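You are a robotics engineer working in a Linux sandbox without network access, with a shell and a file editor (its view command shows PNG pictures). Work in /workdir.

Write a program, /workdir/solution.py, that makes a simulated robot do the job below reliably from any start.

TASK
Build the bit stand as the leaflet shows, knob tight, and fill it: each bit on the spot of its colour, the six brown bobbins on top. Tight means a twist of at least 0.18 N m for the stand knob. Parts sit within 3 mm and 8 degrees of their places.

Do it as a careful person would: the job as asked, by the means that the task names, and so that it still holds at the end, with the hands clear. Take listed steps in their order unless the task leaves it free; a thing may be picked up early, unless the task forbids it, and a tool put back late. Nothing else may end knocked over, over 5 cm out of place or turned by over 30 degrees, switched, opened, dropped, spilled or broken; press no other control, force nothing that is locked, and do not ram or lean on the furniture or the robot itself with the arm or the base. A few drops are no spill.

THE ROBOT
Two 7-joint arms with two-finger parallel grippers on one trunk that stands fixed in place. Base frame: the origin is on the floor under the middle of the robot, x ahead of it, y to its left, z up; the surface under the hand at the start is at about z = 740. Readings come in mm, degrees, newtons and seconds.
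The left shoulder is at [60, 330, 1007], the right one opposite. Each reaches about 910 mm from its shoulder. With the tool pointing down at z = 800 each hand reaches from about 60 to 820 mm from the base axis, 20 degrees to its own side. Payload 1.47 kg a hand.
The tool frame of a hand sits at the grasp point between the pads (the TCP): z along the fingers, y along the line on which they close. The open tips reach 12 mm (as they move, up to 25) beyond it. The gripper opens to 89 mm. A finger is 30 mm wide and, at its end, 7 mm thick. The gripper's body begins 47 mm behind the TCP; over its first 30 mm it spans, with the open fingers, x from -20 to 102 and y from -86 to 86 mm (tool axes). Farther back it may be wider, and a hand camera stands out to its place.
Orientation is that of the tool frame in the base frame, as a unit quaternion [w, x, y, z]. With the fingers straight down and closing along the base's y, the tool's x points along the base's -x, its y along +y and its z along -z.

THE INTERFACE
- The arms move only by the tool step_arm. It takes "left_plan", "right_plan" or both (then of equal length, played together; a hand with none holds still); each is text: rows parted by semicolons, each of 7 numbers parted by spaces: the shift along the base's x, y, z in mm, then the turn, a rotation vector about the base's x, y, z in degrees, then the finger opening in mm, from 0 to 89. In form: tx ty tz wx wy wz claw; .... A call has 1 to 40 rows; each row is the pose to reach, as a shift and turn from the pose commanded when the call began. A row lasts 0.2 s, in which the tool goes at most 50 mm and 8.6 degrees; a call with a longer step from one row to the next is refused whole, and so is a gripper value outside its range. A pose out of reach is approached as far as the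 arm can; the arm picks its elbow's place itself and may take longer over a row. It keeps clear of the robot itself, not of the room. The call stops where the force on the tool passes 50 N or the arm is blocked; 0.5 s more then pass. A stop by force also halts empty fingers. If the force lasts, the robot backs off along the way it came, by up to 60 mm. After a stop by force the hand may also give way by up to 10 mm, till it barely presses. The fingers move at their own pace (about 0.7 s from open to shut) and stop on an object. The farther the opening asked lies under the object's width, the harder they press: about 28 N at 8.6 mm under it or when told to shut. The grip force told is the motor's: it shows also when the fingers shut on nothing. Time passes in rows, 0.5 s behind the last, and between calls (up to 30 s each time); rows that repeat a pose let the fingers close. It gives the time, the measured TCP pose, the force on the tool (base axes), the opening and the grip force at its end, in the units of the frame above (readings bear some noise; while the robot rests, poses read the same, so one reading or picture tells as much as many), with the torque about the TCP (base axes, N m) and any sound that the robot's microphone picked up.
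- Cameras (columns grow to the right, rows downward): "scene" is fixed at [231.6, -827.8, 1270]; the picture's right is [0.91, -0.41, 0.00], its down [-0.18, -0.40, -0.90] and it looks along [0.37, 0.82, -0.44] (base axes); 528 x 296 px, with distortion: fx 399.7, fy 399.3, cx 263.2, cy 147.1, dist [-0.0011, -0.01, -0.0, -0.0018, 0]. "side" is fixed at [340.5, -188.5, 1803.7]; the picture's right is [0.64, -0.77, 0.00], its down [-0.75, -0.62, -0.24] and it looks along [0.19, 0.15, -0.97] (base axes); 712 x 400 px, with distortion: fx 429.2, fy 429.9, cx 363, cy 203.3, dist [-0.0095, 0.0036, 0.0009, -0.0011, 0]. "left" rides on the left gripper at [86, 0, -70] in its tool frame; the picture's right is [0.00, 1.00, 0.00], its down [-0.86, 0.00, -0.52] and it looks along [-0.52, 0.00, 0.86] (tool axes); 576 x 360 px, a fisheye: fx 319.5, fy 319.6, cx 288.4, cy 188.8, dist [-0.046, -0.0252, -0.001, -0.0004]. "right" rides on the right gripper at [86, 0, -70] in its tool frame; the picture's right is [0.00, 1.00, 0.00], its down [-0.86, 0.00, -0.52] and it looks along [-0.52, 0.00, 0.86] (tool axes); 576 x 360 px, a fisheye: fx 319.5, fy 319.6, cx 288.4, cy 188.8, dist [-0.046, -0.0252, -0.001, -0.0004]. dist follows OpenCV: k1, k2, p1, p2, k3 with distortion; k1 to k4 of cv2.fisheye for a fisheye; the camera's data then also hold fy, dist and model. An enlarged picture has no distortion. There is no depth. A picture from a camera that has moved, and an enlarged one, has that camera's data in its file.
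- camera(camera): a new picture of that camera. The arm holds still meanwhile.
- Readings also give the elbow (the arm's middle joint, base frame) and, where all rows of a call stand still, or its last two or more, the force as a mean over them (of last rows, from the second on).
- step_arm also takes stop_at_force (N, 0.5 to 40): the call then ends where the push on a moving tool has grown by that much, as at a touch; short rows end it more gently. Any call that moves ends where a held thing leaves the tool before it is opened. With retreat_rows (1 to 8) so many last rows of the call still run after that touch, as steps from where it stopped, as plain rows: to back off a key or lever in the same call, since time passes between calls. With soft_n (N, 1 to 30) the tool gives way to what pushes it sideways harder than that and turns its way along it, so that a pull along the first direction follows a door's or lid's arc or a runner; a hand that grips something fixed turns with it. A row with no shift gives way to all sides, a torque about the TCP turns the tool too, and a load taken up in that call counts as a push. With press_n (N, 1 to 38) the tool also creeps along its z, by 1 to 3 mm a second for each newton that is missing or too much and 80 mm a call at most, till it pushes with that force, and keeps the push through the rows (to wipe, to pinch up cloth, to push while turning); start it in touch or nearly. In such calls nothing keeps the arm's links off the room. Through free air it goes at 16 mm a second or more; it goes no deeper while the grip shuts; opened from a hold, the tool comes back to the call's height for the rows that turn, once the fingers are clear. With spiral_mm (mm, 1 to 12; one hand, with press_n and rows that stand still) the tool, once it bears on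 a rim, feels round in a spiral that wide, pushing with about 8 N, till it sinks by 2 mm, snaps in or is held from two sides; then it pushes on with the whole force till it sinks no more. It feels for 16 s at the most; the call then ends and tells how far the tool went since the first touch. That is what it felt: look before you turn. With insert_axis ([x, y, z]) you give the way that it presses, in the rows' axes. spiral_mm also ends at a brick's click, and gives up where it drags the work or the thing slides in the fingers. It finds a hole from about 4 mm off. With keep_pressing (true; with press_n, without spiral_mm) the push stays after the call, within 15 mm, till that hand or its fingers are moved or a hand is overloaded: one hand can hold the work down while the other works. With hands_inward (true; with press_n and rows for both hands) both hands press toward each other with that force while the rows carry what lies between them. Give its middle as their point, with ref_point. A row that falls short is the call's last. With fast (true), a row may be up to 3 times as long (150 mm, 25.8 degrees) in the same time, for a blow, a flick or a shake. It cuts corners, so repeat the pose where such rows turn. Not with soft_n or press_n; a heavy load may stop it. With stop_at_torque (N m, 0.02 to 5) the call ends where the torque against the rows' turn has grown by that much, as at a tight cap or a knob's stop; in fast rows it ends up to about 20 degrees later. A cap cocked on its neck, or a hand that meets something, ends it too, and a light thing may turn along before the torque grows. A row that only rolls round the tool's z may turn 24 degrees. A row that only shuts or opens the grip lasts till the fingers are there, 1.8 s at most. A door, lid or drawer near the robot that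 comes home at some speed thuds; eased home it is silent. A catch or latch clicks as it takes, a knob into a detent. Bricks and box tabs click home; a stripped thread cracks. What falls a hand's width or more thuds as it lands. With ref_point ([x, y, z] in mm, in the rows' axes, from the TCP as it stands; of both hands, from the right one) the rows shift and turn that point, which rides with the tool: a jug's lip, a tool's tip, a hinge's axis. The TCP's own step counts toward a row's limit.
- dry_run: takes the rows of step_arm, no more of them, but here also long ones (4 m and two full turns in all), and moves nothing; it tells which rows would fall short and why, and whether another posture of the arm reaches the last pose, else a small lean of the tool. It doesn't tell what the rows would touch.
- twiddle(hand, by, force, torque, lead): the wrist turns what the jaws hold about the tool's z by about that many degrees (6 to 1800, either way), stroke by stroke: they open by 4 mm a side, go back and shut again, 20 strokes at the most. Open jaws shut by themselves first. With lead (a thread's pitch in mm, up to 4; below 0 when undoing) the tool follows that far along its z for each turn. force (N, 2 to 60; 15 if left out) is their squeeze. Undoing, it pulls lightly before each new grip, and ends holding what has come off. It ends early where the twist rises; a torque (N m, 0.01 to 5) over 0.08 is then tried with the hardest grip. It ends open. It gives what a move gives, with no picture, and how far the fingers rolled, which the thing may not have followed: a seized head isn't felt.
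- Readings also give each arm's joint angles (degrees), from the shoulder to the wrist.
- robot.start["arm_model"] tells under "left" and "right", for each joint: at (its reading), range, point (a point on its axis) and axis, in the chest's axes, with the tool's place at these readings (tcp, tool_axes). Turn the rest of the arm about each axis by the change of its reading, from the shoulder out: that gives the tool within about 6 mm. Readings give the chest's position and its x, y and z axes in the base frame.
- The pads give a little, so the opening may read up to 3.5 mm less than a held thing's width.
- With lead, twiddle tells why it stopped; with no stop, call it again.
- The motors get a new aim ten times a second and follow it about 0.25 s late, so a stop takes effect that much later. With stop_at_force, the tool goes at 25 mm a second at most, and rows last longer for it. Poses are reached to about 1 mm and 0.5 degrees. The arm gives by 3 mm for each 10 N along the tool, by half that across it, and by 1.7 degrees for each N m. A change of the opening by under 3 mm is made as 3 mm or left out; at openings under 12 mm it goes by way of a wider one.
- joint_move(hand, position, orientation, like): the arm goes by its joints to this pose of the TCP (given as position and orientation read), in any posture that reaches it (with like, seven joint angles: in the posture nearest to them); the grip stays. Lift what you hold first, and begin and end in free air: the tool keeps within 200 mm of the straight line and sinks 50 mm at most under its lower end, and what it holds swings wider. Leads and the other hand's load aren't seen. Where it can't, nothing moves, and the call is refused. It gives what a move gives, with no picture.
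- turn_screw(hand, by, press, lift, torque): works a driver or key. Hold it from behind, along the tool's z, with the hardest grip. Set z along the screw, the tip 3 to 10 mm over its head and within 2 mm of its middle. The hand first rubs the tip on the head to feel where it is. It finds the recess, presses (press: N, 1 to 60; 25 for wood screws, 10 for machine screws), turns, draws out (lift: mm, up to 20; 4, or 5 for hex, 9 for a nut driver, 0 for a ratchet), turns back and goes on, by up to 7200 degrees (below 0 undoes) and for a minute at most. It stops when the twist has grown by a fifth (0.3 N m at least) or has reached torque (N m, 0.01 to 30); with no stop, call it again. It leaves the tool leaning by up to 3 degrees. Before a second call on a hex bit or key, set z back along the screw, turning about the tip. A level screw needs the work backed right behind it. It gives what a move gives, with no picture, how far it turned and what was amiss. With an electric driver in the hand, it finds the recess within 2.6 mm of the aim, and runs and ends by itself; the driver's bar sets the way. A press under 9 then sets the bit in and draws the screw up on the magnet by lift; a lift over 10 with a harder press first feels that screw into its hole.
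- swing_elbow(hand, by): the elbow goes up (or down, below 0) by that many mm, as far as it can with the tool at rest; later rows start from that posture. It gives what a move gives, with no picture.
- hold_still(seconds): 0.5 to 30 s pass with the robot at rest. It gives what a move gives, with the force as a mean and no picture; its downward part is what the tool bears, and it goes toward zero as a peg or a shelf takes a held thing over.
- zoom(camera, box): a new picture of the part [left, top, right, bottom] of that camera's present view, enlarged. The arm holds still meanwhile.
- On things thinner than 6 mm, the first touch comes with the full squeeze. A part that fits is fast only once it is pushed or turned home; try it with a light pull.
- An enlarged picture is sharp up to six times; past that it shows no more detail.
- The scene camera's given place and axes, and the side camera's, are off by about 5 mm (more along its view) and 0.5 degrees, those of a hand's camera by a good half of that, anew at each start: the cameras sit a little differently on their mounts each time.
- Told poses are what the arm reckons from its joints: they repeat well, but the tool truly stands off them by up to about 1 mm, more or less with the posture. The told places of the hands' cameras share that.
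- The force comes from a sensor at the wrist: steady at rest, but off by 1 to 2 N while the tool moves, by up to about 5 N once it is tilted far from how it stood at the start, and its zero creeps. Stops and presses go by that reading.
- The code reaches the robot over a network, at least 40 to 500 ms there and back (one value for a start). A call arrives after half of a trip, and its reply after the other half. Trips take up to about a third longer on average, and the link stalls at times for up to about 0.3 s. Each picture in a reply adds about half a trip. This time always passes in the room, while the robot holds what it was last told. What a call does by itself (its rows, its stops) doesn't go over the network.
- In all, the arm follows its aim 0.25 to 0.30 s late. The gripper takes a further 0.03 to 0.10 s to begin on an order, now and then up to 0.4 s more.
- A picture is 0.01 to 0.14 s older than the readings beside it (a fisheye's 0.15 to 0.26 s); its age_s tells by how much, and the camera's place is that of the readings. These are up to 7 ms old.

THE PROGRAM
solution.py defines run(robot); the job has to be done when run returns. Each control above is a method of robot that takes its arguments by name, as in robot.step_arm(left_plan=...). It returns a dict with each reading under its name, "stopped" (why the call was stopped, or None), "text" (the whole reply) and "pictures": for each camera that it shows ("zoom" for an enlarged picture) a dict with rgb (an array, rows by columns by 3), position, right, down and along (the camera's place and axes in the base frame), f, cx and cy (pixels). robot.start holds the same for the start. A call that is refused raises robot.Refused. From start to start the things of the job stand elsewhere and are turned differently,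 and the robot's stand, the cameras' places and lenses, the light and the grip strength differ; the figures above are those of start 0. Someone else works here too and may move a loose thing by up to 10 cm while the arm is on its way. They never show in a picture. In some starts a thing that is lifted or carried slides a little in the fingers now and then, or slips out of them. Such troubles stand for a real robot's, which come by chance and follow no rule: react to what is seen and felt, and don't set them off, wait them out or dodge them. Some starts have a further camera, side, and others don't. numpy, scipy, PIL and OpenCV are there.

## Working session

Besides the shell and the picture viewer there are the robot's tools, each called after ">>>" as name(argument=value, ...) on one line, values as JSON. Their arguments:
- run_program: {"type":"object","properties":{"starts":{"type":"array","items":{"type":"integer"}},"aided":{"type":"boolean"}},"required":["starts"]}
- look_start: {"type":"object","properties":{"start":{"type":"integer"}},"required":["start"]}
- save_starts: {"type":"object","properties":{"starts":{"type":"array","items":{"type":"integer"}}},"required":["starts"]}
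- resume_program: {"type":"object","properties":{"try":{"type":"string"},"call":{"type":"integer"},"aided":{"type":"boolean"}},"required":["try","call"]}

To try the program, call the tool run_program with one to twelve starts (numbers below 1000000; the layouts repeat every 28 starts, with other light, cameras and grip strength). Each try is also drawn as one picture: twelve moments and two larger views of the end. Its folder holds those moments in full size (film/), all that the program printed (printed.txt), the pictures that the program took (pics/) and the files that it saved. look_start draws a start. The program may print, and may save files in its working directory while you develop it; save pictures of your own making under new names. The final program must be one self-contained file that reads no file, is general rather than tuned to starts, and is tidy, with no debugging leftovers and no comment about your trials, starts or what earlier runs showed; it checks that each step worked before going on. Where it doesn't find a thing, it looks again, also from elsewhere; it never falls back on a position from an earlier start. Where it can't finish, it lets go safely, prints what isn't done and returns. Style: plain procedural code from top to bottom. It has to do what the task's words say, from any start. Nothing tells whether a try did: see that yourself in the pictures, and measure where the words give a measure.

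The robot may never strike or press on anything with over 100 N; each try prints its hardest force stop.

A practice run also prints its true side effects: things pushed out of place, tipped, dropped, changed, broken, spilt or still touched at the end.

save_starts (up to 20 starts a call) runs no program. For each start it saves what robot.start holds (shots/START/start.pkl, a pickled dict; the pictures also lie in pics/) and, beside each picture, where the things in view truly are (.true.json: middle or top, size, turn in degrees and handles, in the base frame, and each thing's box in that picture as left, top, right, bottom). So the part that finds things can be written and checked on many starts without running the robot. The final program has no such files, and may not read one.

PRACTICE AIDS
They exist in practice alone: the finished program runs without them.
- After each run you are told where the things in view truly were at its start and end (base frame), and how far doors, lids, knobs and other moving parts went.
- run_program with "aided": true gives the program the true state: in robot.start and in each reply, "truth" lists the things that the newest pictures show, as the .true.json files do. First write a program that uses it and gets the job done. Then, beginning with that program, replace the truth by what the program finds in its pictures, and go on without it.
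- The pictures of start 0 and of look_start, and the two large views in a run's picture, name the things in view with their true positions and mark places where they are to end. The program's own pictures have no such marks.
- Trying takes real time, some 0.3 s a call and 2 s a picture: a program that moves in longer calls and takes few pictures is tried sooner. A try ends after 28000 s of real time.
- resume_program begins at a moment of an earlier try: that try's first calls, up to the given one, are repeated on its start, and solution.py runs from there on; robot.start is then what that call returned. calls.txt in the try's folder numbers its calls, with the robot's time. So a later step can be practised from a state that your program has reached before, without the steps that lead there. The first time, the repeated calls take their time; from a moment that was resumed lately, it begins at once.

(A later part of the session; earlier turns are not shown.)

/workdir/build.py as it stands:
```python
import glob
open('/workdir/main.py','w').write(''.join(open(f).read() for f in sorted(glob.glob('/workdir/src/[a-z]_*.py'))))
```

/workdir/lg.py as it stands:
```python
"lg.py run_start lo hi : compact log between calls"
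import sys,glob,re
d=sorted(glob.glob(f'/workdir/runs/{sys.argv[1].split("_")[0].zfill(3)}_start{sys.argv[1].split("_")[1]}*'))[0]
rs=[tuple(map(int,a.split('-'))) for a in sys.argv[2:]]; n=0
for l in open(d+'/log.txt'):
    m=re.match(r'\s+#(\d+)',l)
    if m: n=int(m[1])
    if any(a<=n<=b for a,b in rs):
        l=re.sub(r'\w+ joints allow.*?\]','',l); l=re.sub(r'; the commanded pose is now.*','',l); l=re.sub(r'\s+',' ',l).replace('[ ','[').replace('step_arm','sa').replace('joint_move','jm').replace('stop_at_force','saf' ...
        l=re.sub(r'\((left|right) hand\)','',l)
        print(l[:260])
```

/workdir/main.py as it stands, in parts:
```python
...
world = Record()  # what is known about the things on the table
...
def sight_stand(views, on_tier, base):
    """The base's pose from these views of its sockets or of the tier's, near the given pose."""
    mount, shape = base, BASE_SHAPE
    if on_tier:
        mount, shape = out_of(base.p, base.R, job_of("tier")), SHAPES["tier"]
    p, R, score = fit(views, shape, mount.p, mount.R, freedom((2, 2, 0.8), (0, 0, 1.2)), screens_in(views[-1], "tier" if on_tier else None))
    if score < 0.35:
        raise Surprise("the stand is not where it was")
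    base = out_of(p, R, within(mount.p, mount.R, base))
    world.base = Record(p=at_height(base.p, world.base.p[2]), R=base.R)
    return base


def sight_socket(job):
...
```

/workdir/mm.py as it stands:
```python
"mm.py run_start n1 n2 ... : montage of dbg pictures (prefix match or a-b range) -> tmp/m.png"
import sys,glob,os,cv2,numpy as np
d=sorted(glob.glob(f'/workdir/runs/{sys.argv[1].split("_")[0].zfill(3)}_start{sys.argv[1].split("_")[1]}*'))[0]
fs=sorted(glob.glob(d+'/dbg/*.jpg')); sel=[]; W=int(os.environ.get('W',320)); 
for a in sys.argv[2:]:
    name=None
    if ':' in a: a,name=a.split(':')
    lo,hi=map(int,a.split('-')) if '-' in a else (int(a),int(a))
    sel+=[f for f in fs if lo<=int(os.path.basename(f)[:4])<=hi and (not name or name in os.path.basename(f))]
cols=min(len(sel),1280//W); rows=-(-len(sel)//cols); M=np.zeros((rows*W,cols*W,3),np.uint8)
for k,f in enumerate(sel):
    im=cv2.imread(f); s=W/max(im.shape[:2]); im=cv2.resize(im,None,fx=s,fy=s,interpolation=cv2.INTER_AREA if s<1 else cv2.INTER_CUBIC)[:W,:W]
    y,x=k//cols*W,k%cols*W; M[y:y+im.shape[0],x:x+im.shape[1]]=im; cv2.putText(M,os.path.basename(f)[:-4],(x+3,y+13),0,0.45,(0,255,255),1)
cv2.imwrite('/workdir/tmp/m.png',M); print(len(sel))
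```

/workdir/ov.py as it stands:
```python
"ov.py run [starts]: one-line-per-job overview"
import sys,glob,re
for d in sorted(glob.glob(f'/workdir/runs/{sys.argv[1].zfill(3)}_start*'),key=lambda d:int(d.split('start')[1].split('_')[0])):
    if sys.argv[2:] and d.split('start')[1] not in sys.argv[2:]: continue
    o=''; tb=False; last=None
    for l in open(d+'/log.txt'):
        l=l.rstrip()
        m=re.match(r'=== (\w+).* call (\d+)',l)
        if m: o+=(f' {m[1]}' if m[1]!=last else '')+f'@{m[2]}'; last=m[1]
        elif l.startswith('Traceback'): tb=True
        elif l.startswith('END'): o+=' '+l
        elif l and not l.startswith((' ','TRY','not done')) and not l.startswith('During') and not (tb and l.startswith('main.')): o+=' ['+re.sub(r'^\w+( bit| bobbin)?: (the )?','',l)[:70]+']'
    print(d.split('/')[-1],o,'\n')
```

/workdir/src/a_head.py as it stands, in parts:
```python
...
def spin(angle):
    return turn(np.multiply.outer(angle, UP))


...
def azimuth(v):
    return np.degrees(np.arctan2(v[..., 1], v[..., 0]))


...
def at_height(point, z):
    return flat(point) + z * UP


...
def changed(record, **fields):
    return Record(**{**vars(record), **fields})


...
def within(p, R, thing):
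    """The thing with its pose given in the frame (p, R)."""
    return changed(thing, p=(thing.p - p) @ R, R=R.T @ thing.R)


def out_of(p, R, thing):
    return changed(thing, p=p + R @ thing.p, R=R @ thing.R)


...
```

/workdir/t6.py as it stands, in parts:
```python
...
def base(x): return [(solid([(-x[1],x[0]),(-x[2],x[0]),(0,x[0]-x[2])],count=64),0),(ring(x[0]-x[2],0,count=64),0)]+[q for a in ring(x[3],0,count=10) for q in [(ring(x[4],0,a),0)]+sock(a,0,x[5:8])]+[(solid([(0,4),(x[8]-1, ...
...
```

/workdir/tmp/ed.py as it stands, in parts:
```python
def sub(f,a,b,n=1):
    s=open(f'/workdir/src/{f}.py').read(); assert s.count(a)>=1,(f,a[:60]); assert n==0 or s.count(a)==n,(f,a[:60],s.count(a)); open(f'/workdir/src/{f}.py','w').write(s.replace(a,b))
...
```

```bash
cd /workdir && for s in 0 3 7; do echo == $s; grep -E "fit sight_stand|fit sight_socket|TRY|===" runs/020_start$s/log.txt | head -36 | cut -c1-170; done
```

```text
== 0
=== blue bit call 67 t94 real 108 cpu 19
      fit sight_stand n[90] d[0.32 0.06 0.57] t[ 0.    0.   -0.34] s0.78
      fit sight_stand n[90, 94] d[-0.08 -0.06  0.16] t[0.  0.  0.1] s0.76
      fit sight_socket n[94] d[ 0.05 -0.07  0.11] t[0. 0. 0.] s0.82
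TRY blue t2 tilt[-0.87  0.54 56.99] from[ 0.   -0.26  5.55] [-0.83  0.3  -6.65]
      fit sight_stand n[99] d[-0.2   0.04  0.73] t[ 0.    0.   -0.14] s0.78
      fit sight_stand n[99, 103] d[ 0.28 -0.02 -0.3 ] t[0.   0.   0.12] s0.77
      fit sight_socket n[103] d[ 0.01 -0.04  0.04] t[0. 0. 0.] s0.81
TRY blue t2 tilt[-0.56  0.74 56.99] from[ 2.71 -0.03  3.93] [ 2.19 -0.1   0.42]
      fit sight_stand n[110] d[-0.27 -0.04  0.7 ] t[ 0.    0.   -0.04] s0.78
      fit sight_stand n[110, 114] d[-0.32 -0.01  0.26] t[0.   0.   0.07] s0.76
      fit sight_socket n[114] d[ 0.14 -0.02  0.21] t[0. 0. 0.] s0.84
TRY blue t2 tilt[-0.7   0.42 56.99] from[-2.27  0.07  3.7 ] [-1.67  0.16 -6.9 ]
      fit sight_stand n[120] d[ 0.3  -0.24  0.59] t[ 0.    0.   -0.16] s0.78
      fit sight_stand n[120, 124] d[-0.15  0.15  0.08] t[0.   0.   0.09] s0.75
      fit sight_socket n[124] d[0.17 0.05 0.27] t[0. 0. 0.] s0.83
TRY blue t2 tilt[ 0.25 -0.16 57.  ] from[-0.05 -0.31  3.88] [-0.65 -0.09 -7.22]
      fit sight_stand n[130] d[0.48 0.08 0.69] t[ 0.    0.   -0.01] s0.78
      fit sight_stand n[130, 134] d[ 0.13  0.01 -0.11] t[0.  0.  0.1] s0.77
      fit sight_socket n[134] d[0.04 0.01 0.06] t[0. 0. 0.] s0.82
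TRY blue t2 tilt[ 0.22  0.21 57.  ] from[-3.33 -0.47  4.42] [-3.47  0.3  -0.24]
      fit sight_stand n[140] d[-0.46 -0.04  0.79] t[ 0.    0.   -0.15] s0.78
      fit sight_stand n[140, 144] d[ 0.1  -0.04  0.05] t[0.   0.   0.18] s0.77
      fit sight_socket n[144] d[ 0.05 -0.03  0.08] t[0. 0. 0.] s0.82
TRY blue t2 tilt[-0.73  0.4  56.99] from[ 1.2  -0.49  3.1 ] [ 1.28 -0.28  0.17]
      fit sight_stand n[150] d[-0.2   0.16  0.56] t[0.   0.   0.05] s0.79
      fit sight_stand n[150, 154] d[-0.02 -0.07  0.27] t[ 0.    0.   -0.13] s0.77
      fit sight_socket n[154] d[ 0.12 -0.02  0.18] t[0. 0. 0.] s0.84
TRY blue t2 tilt[-0.71  0.36 56.99] from[0.43 0.35 5.78] [-0.65  0.72 -6.92]
      fit sight_stand n[159] d[ 0.02 -0.12  0.66] t[ 0.    0.   -0.05] s0.78
      fit sight_stand n[159, 163] d[0.08 0.05 0.07] t[0.   0.   0.11] s0.76
      fit sight_socket n[163] d[0.11 0.05 0.13] t[0. 0. 0.] s0.83
TRY blue t2 tilt[-1.12  0.67 56.99] from[-1.3   0.94  3.6 ] [-0.98  0.31 -7.6 ]
      fit sight_stand n[173] d[0.2  0.14 0.42] t[ 0.    0.   -0.11] s0.79
      fit sight_stand n[173, 177] d[-0.31 -0.11  0.26] t[0.   0.   0.09] s0.77
      fit sight_socket n[177] d[ 0.08 -0.06  0.14] t[0. 0. 0.] s0.84
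== 3
=== grey bit call 67 t100 real 109 cpu 17
=== grey bit call 91 t170 real 154 cpu 21
      fit sight_stand n[118] d[ 0.41  0.13 -0.15] t[ 0.    0.   -0.11] s0.80
      fit sight_stand n[118, 122] d[-0.24  0.3  -0.25] t[0.   0.   0.17] s0.77
      fit sight_socket n[122] d[-0.2   0.29  0.14] t[0. 0. 0.] s0.74
TRY grey t2 tilt[ 0.39  0.64 57.  ] from[-0.11 -0.29  3.99] [-0.82 -0.22 -6.79]
      fit sight_stand n[129] d[-0.37 -0.1   0.04] t[ 0.    0.   -0.07] s0.80
      fit sight_stand n[129, 133] d[ 0.2   0.31 -0.27] t[0.   0.   0.09] s0.80
      fit sight_socket n[133] d[0.07 0.03 0.11] t[0. 0. 0.] s0.76
TRY grey t2 tilt[ 0.77  0.21 56.99] from[2.02 0.47 4.23] [2.08 0.73 0.27]
      fit sight_stand n[139] d[-0.01 -0.26 -0.17] t[ 0.    0.   -0.04] s0.80
      fit sight_stand n[139, 143] d[-0.04  0.04  0.08] t[0.   0.   0.07] s0.80
      fit sight_socket n[143] d[-0.01  0.1   0.1 ] t[0. 0. 0.] s0.77
TRY grey t2 tilt[ 0.86  0.1  56.99] from[-1.54  0.12  3.8 ] [-0.87  0.05 -6.72]
      fit sight_stand n[149] d[ 0.11 -0.16 -0.17] t[ 0.   0.  -0.1] s0.80
      fit sight_stand n[149, 153] d[-0.07 -0.16  0.34] t[0.   0.   0.05] s0.79
      fit sight_socket n[153] d[0.01 0.1  0.14] t[0. 0. 0.] s0.78
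TRY grey t2 tilt[ 0.02 -0.07 57.  ] from[-0.1   0.57  3.38] [-0.04  0.83 -7.63]
      fit sight_stand n[159] d[ 0.1   0.21 -0.15] t[ 0.    0.   -0.04] s0.80
      fit sight_stand n[159, 163] d[-0.07  0.16 -0.07] t[0.   0.   0.07] s0.80
      fit sight_socket n[163] d[-0.01  0.1   0.1 ] t[0. 0. 0.] s0.76
TRY grey t2 tilt[ 0.02  0.06 57.  ] from[-3.96  0.13  4.24] [-3.91  0.84  0.34]
      fit sight_stand n[170] d[ 0.16 -0.16  0.  ] t[ 0.    0.   -0.07] s0.80
      fit sight_stand n[170, 174] d[-0.09  0.17 -0.12] t[0.   0.   0.12] s0.79
      fit sight_socket n[174] d[-0.09  0.15  0.09] t[0. 0. 0.] s0.77
TRY grey t2 tilt[ 0.15  0.04 57.  ] from[0.35 0.34 3.67] [-0.23  0.1  -5.63]
      fit sight_stand n[181] d[ 0.01 -0.18  0.08] t[ 0.   0.  -0.1] s0.80
      fit sight_stand n[181, 185] d[ 0.17  0.41 -0.59] t[ 0.    0.   -0.01] s0.80
      fit sight_socket n[185] d[0.05 0.01 0.06] t[0. 0. 0.] s0.75
TRY grey t2 tilt[ 0.49  0.08 57.  ] from[-0.58  0.01  7.08] [-1.1   0.75 -5.62]
      fit sight_stand n[190] d[-0.02 -0.43 -0.08] t[0.   0.   0.01] s0.80
      fit sight_stand n[190, 194] d[-0.1   0.31 -0.26] t[0.   0.   0.09] s0.79
      fit sight_socket n[194] d[-0.08  0.15  0.1 ] t[0. 0. 0.] s0.77
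TRY grey t2 tilt[ 0.33  0.22 57.  ] from[-1.35  0.15  4.21] [-1.05  0.28 -8.09]
      fit sight_stand n[203] d[-0.15 -0.05 -0.05] t[ 0.   0.  -0.1] s0.81
      fit sight_stand n[203, 207] d[ 0.09  0.07 -0.13] t[0.   0.   0.01] s0.80
== 7
=== green bit call 67 t105 real 119 cpu 17
=== green bit call 91 t178 real 171 cpu 20
      fit sight_stand n[154] d[-0.29 -0.52  0.71] t[0.   0.   0.08] s0.80
      fit sight_stand n[154, 158] d[ 0.11  0.01 -0.08] t[ 0.    0.   -0.03] s0.80
      fit sight_socket n[158] d[0.06 0.01 0.06] t[0. 0. 0.] s0.78
TRY green t2 tilt[-0.43 -0.05 57.  ] from[0.1  0.12 6.24] [-0.75 -0.13 -7.16]
      fit sight_stand n[163] d[-0.03  0.14  0.41] t[0.   0.   0.02] s0.80
      fit sight_stand n[163, 167] d[-0.01 -0.05  0.11] t[0.   0.   0.02] s0.80
      fit sight_socket n[167] d[0.03 0.04 0.06] t[0. 0. 0.] s0.78
TRY green t2 tilt[-0.29 -0.08 57.  ] from[ 2.05 -0.15  3.88] [ 1.68 -0.28 -0.2 ]
      fit sight_stand n[174] d[ 0.22 -0.08  0.66] t[ 0.    0.   -0.01] s0.80
      fit sight_stand n[174, 178] d[-0.    0.13 -0.12] t[ 0.    0.   -0.01] s0.80
      fit sight_socket n[178] d[-0.01  0.07  0.06] t[0. 0. 0.] s0.77
TRY green t2 tilt[-0.03  0.06 57.  ] from[-2.23  0.45  3.24] [-1.54 -0.14 -7.06]
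      fit sight_stand n[184] d[-0.23 -0.16  0.55] t[ 0.    0.   -0.01] s0.80
      fit sight_stand n[184, 188] d[-0.01  0.05  0.1 ] t[ 0.    0.   -0.01] s0.80
      fit sight_socket n[188] d[0.   0.05 0.05] t[0. 0. 0.] s0.78
TRY green t2 tilt[ 0.36  0.05 57.  ] from[-0.53  0.19  3.09] [-0.47 -0.02 -5.81]
      fit sight_stand n[194] d[ 0.37 -0.15  0.46] t[ 0.    0.   -0.01] s0.80
      fit sight_stand n[194, 198] d[-0.1   0.36 -0.18] t[0.   0.   0.01] s0.79
      fit sight_socket n[198] d[-0.08  0.12  0.05] t[0. 0. 0.] s0.77
TRY green t2 tilt[ 0.03  0.1  57.  ] from[-2.84 -0.19  4.14] [-2.49 -0.41 -6.76]
      fit sight_stand n[204] d[-0.2  -0.15  0.54] t[0.   0.   0.01] s0.80
      fit sight_stand n[204, 208] d[ 0.11  0.04 -0.17] t[ 0.    0.   -0.03] s0.80
      fit sight_socket n[208] d[0.01 0.   0.01] t[0. 0. 0.] s0.78
TRY green t2 tilt[ 0.97 -0.11 56.99] from[1.55 0.23 4.24] [ 0.8  -0.05 -1.28] [ 2.12 -0.47 -1.44]
      fit sight_stand n[215] d[-0.03 -0.01  0.49] t[0.   0.   0.05] s0.80
      fit sight_stand n[215, 219] d[-0.01  0.05  0.04] t[0.   0.   0.01] s0.80
      fit sight_socket n[219] d[-0.    0.09  0.08] t[0. 0. 0.] s0.77
TRY green t2 tilt[-0.43  0.69 56.99] from[0.1  0.34 3.88] [-1.09 -0.15 -3.43] [-0.63 -0.35 -7.82]
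      fit sight_stand n[226] d[-0.21 -0.08  0.39] t[ 0.    0.   -0.02] s0.80
      fit sight_stand n[226, 230] d[ 0.05 -0.01  0.04] t[ 0.    0.   -0.01] s0.80
      fit sight_socket n[230] d[0.04 0.07 0.1 ] t[0. 0. 0.] s0.78
TRY green t2 tilt[ 0.96 -0.31 56.99] from[-1.21 -0.06  6.43] [-1.29 -0.13 -8.37]
      fit sight_stand n[238] d[ 0.07 -0.07  0.6 ] t[ 0.    0.   -0.19] s0.79
      fit sight_stand n[238, 242] d[ 0.02  0.31 -0.26] t[ 0.    0.   -0.02] s0.80
```

```bash
cd /workdir && for s in 0 2 3 7 9 12; do echo == $s; grep -E "fit sight_stand|not where" runs/020_start$s/log.txt | grep -B7 "not where" | cut -c1-150; done
```

```text
== 0
      fit sight_stand n[274, 278] d[-0.03 -0.08 -0.09] t[0.   0.   0.02] s0.76
      fit sight_stand n[284] d[-0.13  0.01  0.55] t[ 0.    0.   -0.01] s0.80
      fit sight_stand n[284, 288] d[ 0.2  -0.05  0.16] t[0.  0.  0.1] s0.76
      fit sight_stand n[293] d[0.29 0.69 0.9 ] t[0.  0.  0.1] s0.79
      fit sight_stand n[293, 297] d[0.9  1.22 1.17] t[0.   0.   0.27] s0.74
      fit sight_stand n[305] d[ 0.84 -0.7   3.19] t[0.  0.  0.9] s0.50
      fit sight_stand n[305, 309] d[ 2.83 -1.55  1.57] t[0.  0.  2.5] s0.31
white bit: the stand is not where it was
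== 2
== 3
      fit sight_stand n[294, 298] d[ 0.27 -0.04 -0.36] t[0.   0.   0.05] s0.78
      fit sight_stand n[304] d[-0.51 -0.04  0.31] t[0.   0.   0.05] s0.79
      fit sight_stand n[304, 308] d[-0.21  0.06  0.45] t[ 0.    0.   -0.07] s0.76
      fit sight_stand n[314] d[-0.39 -0.19  1.23] t[ 0.    0.   -0.03] s0.79
      fit sight_stand n[314, 318] d[-1.09 -0.37  0.71] t[0.   0.   0.11] s0.77
      fit sight_stand n[323] d[-4.24 -1.05  6.26] t[ 0.    0.   -0.01] s0.77
      fit sight_stand n[323, 327] d[1.09 2.25 0.75] t[0.   0.   0.32] s0.25
blue bit: the stand is not where it was
== 7
      fit sight_stand n[318] d[-0.32  0.01  0.24] t[ 0.    0.   -0.09] s0.78
      fit sight_stand n[318, 322] d[-0.13 -0.02  0.14] t[0.   0.   0.09] s0.74
      fit sight_stand n[328] d[-0.49 -0.34  0.63] t[ 0.    0.   -0.14] s0.78
      fit sight_stand n[328, 332] d[-1.2  -0.18  0.64] t[0.   0.   0.07] s0.76
      fit sight_stand n[338] d[-4.12 -1.14  3.99] t[0.   0.   0.03] s0.75
      fit sight_stand n[338, 342] d[-6.16 -2.04  0.98] t[ 0.    0.   -0.06] s0.43
      fit sight_stand n[349] d[ 1.28 -0.36 -0.08] t[0.  0.  0.2] s0.19
blue bit: the stand is not where it was
== 9
      fit sight_stand n[271, 275] d[0.03 0.07 0.17] t[ 0.  0. -0.] s0.73
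      fit sight_stand n[280] d[0.37 0.05 0.02] t[ 0.    0.   -0.01] s0.76
      fit sight_stand n[280, 284] d[ 0.62 -0.13 -0.46] t[ 0.    0.   -0.05] s0.73
      fit sight_stand n[291] d[ 0.64 -0.22 -1.01] t[0.   0.   0.03] s0.76
      fit sight_stand n[291, 295] d[ 2.74 -0.13 -0.79] t[ 0.    0.   -0.03] s0.68
      fit sight_stand n[302] d[ 5.24 -2.04 -5.3 ] t[ 0.    0.   -0.23] s0.50
      fit sight_stand n[302, 306] d[3.01 0.49 0.87] t[ 0.    0.   -0.01] s0.26
yellow bit: the stand is not where it was
== 12
```

```bash
cd /workdir/tmp && cat ed.py && cat > e1.py <<'EOF'
from ed import *
sub('h_act','''    base = out_of(p, R, within(mount.p, mount.R, base))
    world.base = Record(p=at_height(base.p, world.base.p[2]), R=base.R)
    return base
''','''    base = out_of(p, R, within(mount.p, mount.R, base))
    base.R = spin(azimuth(base.R[:, 0]))
    world.base = changed(base, p=at_height(base.p, world.base.p[2]))
    return base
''')
EOF
python e1.py; cd .. && python build.py; python ov.py 20 2; python lg.py 20_2 118-140
```

```text
def sub(f,a,b,n=1):
    s=open(f'/workdir/src/{f}.py').read(); assert s.count(a)>=1,(f,a[:60]); assert n==0 or s.count(a)==n,(f,a[:60],s.count(a)); open(f'/workdir/src/{f}.py','w').write(s.replace(a,b))
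def cut(f,name,new):
    "replace a top-level def"
    import re
    s=open(f'/workdir/src/{f}.py').read(); m=re.search(r'^def '+name+r'\(.*?(?=^\S|\Z)',s,re.S|re.M); assert m,name
    body=m[0]; tail=body[len(body.rstrip('\n')):]
    open(f'/workdir/src/{f}.py','w').write(s[:m.start()]+((new.strip('\n')+tail) if new else '')+s[m.end():])
020_start2  grey@67 [part slipped out of the fingers]@134 [no loose grey part is in sight]@230 pink@387 [part slipped out of the fingers] [dev.Cut: too many setbacks] END calls 409 real 773 cpu 91 

 #118 sa l10 {'soft_n': 1.5} t214 p[656.6 -91.8 828. ] w21.6 g27.5 F[-0.3 0.1 0. ] M-0.03 J[48 61 -6 53 -34 65 -83] 
 #119 sa l1 t215 p[657.3 -91.9 865.5] w21.6 g28.0 F[-0.2 -0.1 0.5] M-0.01 J[48 59 -6 52 -34 68 -86] 
 fit side_view n[122] d[-0.76 0.11 -0.73] t[0. 0. 0.] s0.29 
 fit check_grip n[121] d[-0.04 0.01 -0.28] t[-0.98 1.25 0.08] s0.66 
 fit check_grip n[121] d[1.26 1.03 -0.46] t[-1.1 1.12 -0. ] s0.68 
 grip <kind=grey p=[-13.26 0.03 14.97] R=[-0.61 0. -0.8 ] lean=35 station=0.00 hand=left> 
 fit sight_stand n[121] d[-0.1 0.02 -0.47] t[0. 0. 0.07] s0.80 
 #123 sa l1 {'saf': 4} t218 p[658.5 -89.7 827.9] w21.6 g28.2 F[-0.1 -0.1 -0.1] M0.0 J[48 61 -6 53 -34 65 -83] 
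 fit check_grip n[125] d[0.02 -0.02 0.07] t[0.31 -0.17 0.71] s0.71 
 fit check_grip n[125] d[0.51 0.31 -0.04] t[0.21 -0. -0. ] s0.71 
 grip <kind=grey p=[-13.3 0.01 14.92] R=[-0.6 -0. -0.8] lean=35 station=0.00 hand=left> 
 fit sight_stand n[121, 125] d[0.13 -0.16 0.13] t[0. 0. -0.08] s0.76 
 fit sight_socket n[125] d[0.07 0.01 0.15] t[0. 0. 0.] s0.79 
 #126 sa l35 {'saf': 9, 'soft_n': 1.5} t228 p[657. -90.6 818.6] w21.6 g28.4 F[-0.3 -0.9 0.3] M-0.08 J[48 62 -6 54 -34 64 -83] 
 #127 sa l11 {'saf': 9, 'soft_n': 1.5} t231 p[657.4 -90.6 814.6] w21.6 g28.0 F[-0.1 0.4 0. ] M-0.04 J[48 62 -6 53 -34 64 -83] 
TRY grey t2 tilt[1.07 -0.1 56.99] from[-0.17 0.3 5.8 ] [-1.83 0.42 -3.9 ] [-1.51 0.18 -7.9 ] 
 #128 sa l9 {'soft_n': 1.5} t233 p[657.3 -90.7 828.8] w21.6 g27.7 F[-0.2 0.2 0. ] M-0.03 J[48 61 -6 53 -34 65 -83] 
 #129 sa l1 t234 p[657.5 -90.9 863.8] w21.6 g28.0 F[0. 0.3 0.5] M-0.02 J[48 59 -5 52 -34 68 -85] 
 fit side_view n[132] d[-0.73 0.14 -0.61] t[0. 0. 0.] s0.30 
 fit check_grip n[131] d[-0.01 -0. -0.1 ] t[-0.6 0.66 -0.11] s0.67 
 fit check_grip n[131] d[1.48 1.16 -0.25] t[-0.5 0.16 0.01] s0.69 
 grip <kind=grey p=[-13.24 0.01 14.99] R=[-0.61 0. -0.79] lean=35 station=0.00 hand=left> 
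 fit sight_stand n[131] d[0.14 0.19 -0.55] t[0. 0. 0.1] s0.80 
 #133 sa l1 {'saf': 4} t238 p[658. -89.4 833.7] w0.0 g22.6 F[-0.3 0.5 -0.1] M-0.06 J[48 61 -6 53 -35 66 -83] STOP row 1 : the held thing left the tool 
grey bit: the part slipped out of the fingers 
 #134 sa l6 t240 p[645.1 -75.4 975.1] w0.0 g23.0 F[0. 0.2 0.4] M-0.02 J[49 48 -5 53 -34 76 -90] 
=== grey bit call 134 t240 real 255 cpu 24 
 #135 jm l t244 p[450.3 494.7 1014.9] w0.0 g22.4 F[0. -0.1 0.1] M0.01 J[-35 -5 -1 116 25 79 64] 
 #136 jm r t247 p[627.9 -162.3 981.2] w88.6 g0.0 F[-0.3 0.1 0.3] M-0.03 J[10 5 5 122 38 24 -35] 
 #139 jm r t250 p[590.2 -68.8 980. ] w88.6 g0.0 F[0.2 -0.2 0. ] M0.02 J[27 5 0 123 -34 21 30] 
 stock 4.1s orange76@754,-26,756/-0.0 brown73@734,-150,756/-0.0 brown71@683,-141,762/0.2 tier67@835,-190,798/1.0 grey57@723,-163,761/0.2 
```

```bash
cd /workdir && python lg.py 20_2 140-260 | grep -E "stock|===|bit:" | cut -c1-420; ls runs/020_start2/dbg | sed -n '1,200p' | tr '\n' ' '
```

```text
 stock 2.6s red85@584,320,759/-0.0 blue77@613,284,761/0.1 
 stock 1.8s brown76@733,-150,756/-0.0 brown75@683,-141,756/0.0 
 stock 10.6s tier92@519,-221,796/1.0 red86@584,320,759/-0.0 black84@547,164,755/0.0 pink83@685,130,758/-0.2 spacer83@490,-311,765/1.0 purple80@702,148,760/0.0 brown78@650,-315,756/-0.0 brown77@734,-149,756/0.0 orange76@756,-27,758/-0.4 blue76@614,284,761/0.1 y
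 stock 1.9s brown75@683,-141,756/-0.0 brown75@733,-150,756/-0.0 
 stock 3.6s brown78@734,-149,756/-0.0 orange76@754,-26,756/0.0 brown72@683,-141,757/-0.2 brown70@743,-250,757/-0.2 brown65@649,-315,756/-0.0 grey55@724,-163,761/0.2 
 stock 1.9s brown76@734,-149,756/0.0 brown75@683,-141,756/0.0 
 stock 1.9s brown75@683,-141,756/-0.0 brown74@733,-150,756/-0.0 
 stock 2.0s brown75@733,-149,756/-0.0 brown75@683,-141,756/-0.0 
 stock 2.7s spacer69@490,-310,764/1.0 
 stock 2.4s brown77@733,-150,756/0.0 brown74@683,-141,756/0.0 
 stock 2.5s brown73@734,-150,756/-0.0 brown73@683,-141,756/0.0 
grey bit: no loose grey part is in sight 
=== grey bit call 230 t404 real 415 cpu 63 
 stock 12.7s tier94@520,-220,796/1.0 black85@547,164,755/-0.0 pink85@685,130,757/-0.0 red81@583,320,760/0.1 yellow81@695,210,761/0.0 blue80@614,284,761/0.1 purple80@701,148,761/0.1 white80@746,210,758/-0.5 orange79@754,-27,757/-0.2 brown78@719,118,756/-0.0 bro
 stock 2.7s tier86@519,-220,795/1.0 
0004_peer.jpg 0007_calibrate_on_fingers.jpg 0010_calibrate_on_fingers.jpg 0014_peer.jpg 0017_calibrate_on_fingers.jpg 0020_calibrate_on_fingers.jpg 0024_peer.jpg 0027_peer.jpg 0030_peer.jpg 0033_peer.jpg 0038_peer.jpg 0041_peer.jpg 0044_peer.jpg 0047_peer.jpg 0051_calibrate_on_base.jpg 0054_calibrate_on_base.jpg 0057_calibrate_on_base.jpg 0061_calibrate_on_base.jpg 0064_calibrate_on_base.jpg 0067_calibrate_on_base.jpg 0070_peer.jpg 0073_peer.jpg 0078_look_at.jpg 0084_look_at.jpg 0090_sight_socket.jpg 0091_side_view.jpg 0094_sight_socket.jpg 0100_sight_socket.jpg 0101_side_view.jpg 0104_sight_socket.jpg 0111_sight_socket.jpg 0112_side_view.jpg 0115_sight_socket.jpg 0121_sight_socket.jpg 0122_side_view.jpg 0125_sight_socket.jpg 0131_sight_socket.jpg 0132_side_view.jpg 0138_peer.jpg 0141_peer.jpg 0146_peer.jpg 0149_peer.jpg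 0153_peer.jpg 0156_peer.jpg 0159_peer.jpg 0162_peer.jpg 0165_peer.jpg 0168_peer.jpg 0172_peer.jpg 0175_peer.jpg 0178_peer.jpg 0181_peer.jpg 0185_peer.jpg 0188_peer.jpg 0191_peer.jpg 0194_peer.jpg 0197_peer.jpg 0200_peer.jpg 0203_peer.jpg 0206_peer.jpg 0209_peer.jpg 0212_peer.jpg 0215_peer.jpg 0218_peer.jpg 0221_peer.jpg 0224_peer.jpg 0227_peer.jpg 0230_peer.jpg 0233_peer.jpg 0236_peer.jpg 0239_peer.jpg 0242_peer.jpg 0246_peer.jpg 0249_peer.jpg 0252_peer.jpg 0255_peer.jpg 0259_peer.jpg 0262_peer.jpg 0265_peer.jpg 0268_peer.jpg 0273_look_at.jpg 0279_look_at.jpg 0284_sight_socket.jpg 0285_side_view.jpg 0288_sight_socket.jpg 0295_sight_socket.jpg 0296_side_view.jpg 0299_sight_socket.jpg 0307_sight_socket.jpg 0308_side_view.jpg 0311_sight_socket.jpg 0319_sight_socket.jpg 0320_side_view.jpg 0323_sight_socket.jpg 0328_sight_socket.jpg 0329_side_view.jpg 0332_sight_socket.jpg 0338_sight_socket.jpg 0339_side_view.jpg 0342_sight_socket.jpg 0349_sight_socket.jpg 0350_side_view.jpg 0353_sight_socket.jpg 0360_sight_socket.jpg 0361_side_view.jpg 0364_sight_socket.jpg 0373_sight_socket.jpg 0374_side_view.jpg 0377_sight_socket.jpg 0386_look_at.jpg 0391_peer.jpg 0394_peer.jpg 0399_look_at.jpg 
```

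```bash
cd /workdir && W=420 python mm.py 20_2 131 132 138 141 265 273
```

```text
6
```

View /workdir/tmp/m.png

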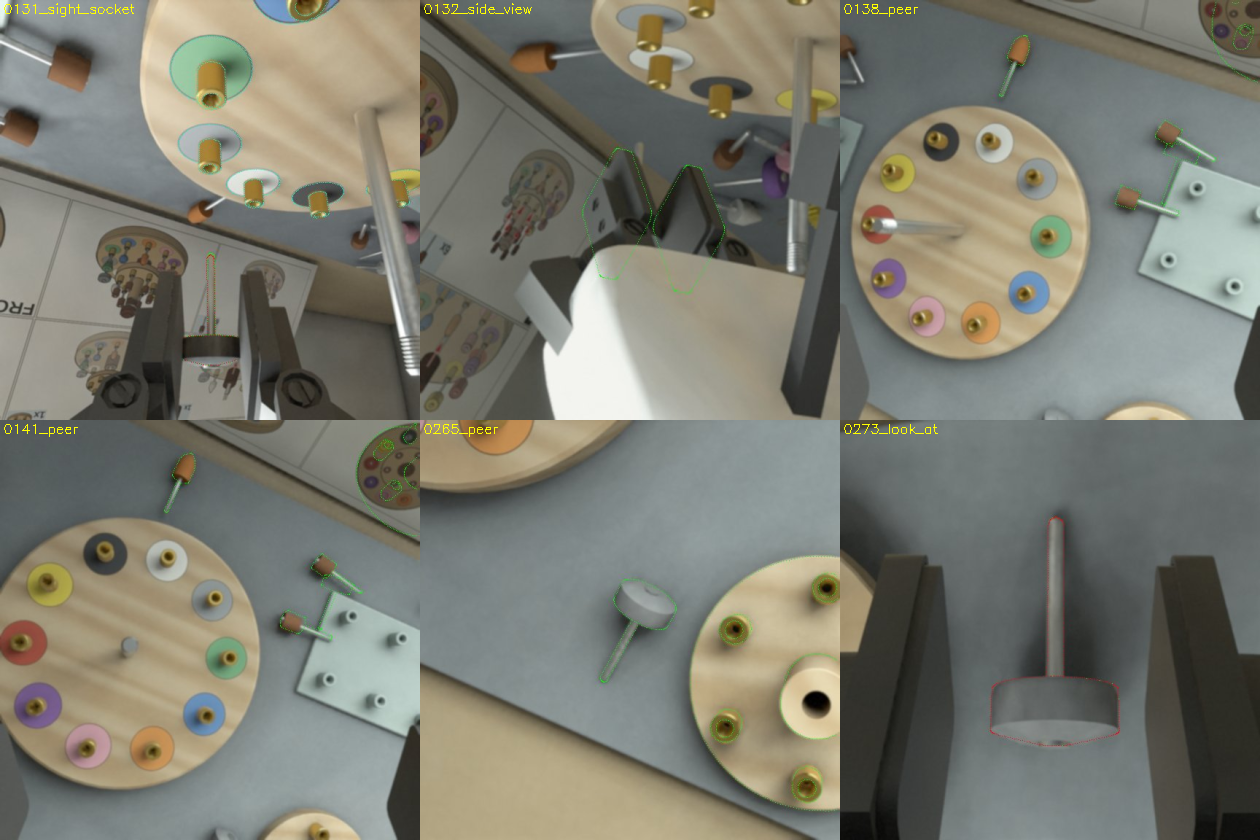

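```bash
cd /workdir && grep "stock 10.6\|stock 12.7" runs/020_start2/log.txt; grep -n "stock 2.7s tier86" -A3 runs/020_start2/log.txt | cut -c1-300; W=420 python mm.py 20_2 153 156 159 162 165 168 172 175 178
```

```text
   stock 10.6s tier92@519,-221,796/1.0 red86@584,320,759/-0.0 black84@547,164,755/0.0 pink83@685,130,758/-0.2 spacer83@490,-311,765/1.0 purple80@702,148,760/0.0 brown78@650,-315,756/-0.0 brown77@734,-149,756/0.0 orange76@756,-27,758/-0.4 blue76@614,284,761/0.1 yellow76@695,209,760/0.0 brown74@739,-337,757/0.2 brown72@719,119,757/-0.3 brown72@683,-140,758/-0.3 brown71@743,-251,757/-0.2 white70@746,209,757/0.1 knob66@683,-421,772/1.0 green61@592,95,794/1.0 grey59@724,-162,763/-0.0
   stock 12.7s tier94@520,-220,796/1.0 black85@547,164,755/-0.0 pink85@685,130,757/-0.0 red81@583,320,760/0.1 yellow81@695,210,761/0.0 blue80@614,284,761/0.1 purple80@701,148,761/0.1 white80@746,210,758/-0.5 orange79@754,-27,757/-0.2 brown78@719,118,756/-0.0 brown75@649,-315,756/-0.0 brown75@743,-250,758/-0.4 brown74@684,-141,763/0.2 brown73@734,-149,757/0.1 brown71@739,-338,758/-0.3 spacer67@490,-310,764/1.0 knob67@681,-419,772/1.0 green65@592,95,794/1.0 purple56@567,-12,782/0.1 grey56@522,-153,761/-0.3
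206:   stock 2.7s tier86@519,-220,795/1.0
207-   #263 joint_move r  t462 p[ 510.3 -202.6  985.7] w88.6 g0.1 F[ 0.1  0.  -0.3] M-0.01 J[ 15 -16  -3 140  26  34 -26]  
208-   #266 joint_move r  t466 p[ 415.8 -148.6  976. ] w88.6 g0.1 F[0.3 0.7 0.2] M-0.07 J[ 13 -38  15 167 -25   7  27]  
209-   stock 2.4s tier86@520,-220,796/1.0 grey59@522,-153,761/0.2
9
```

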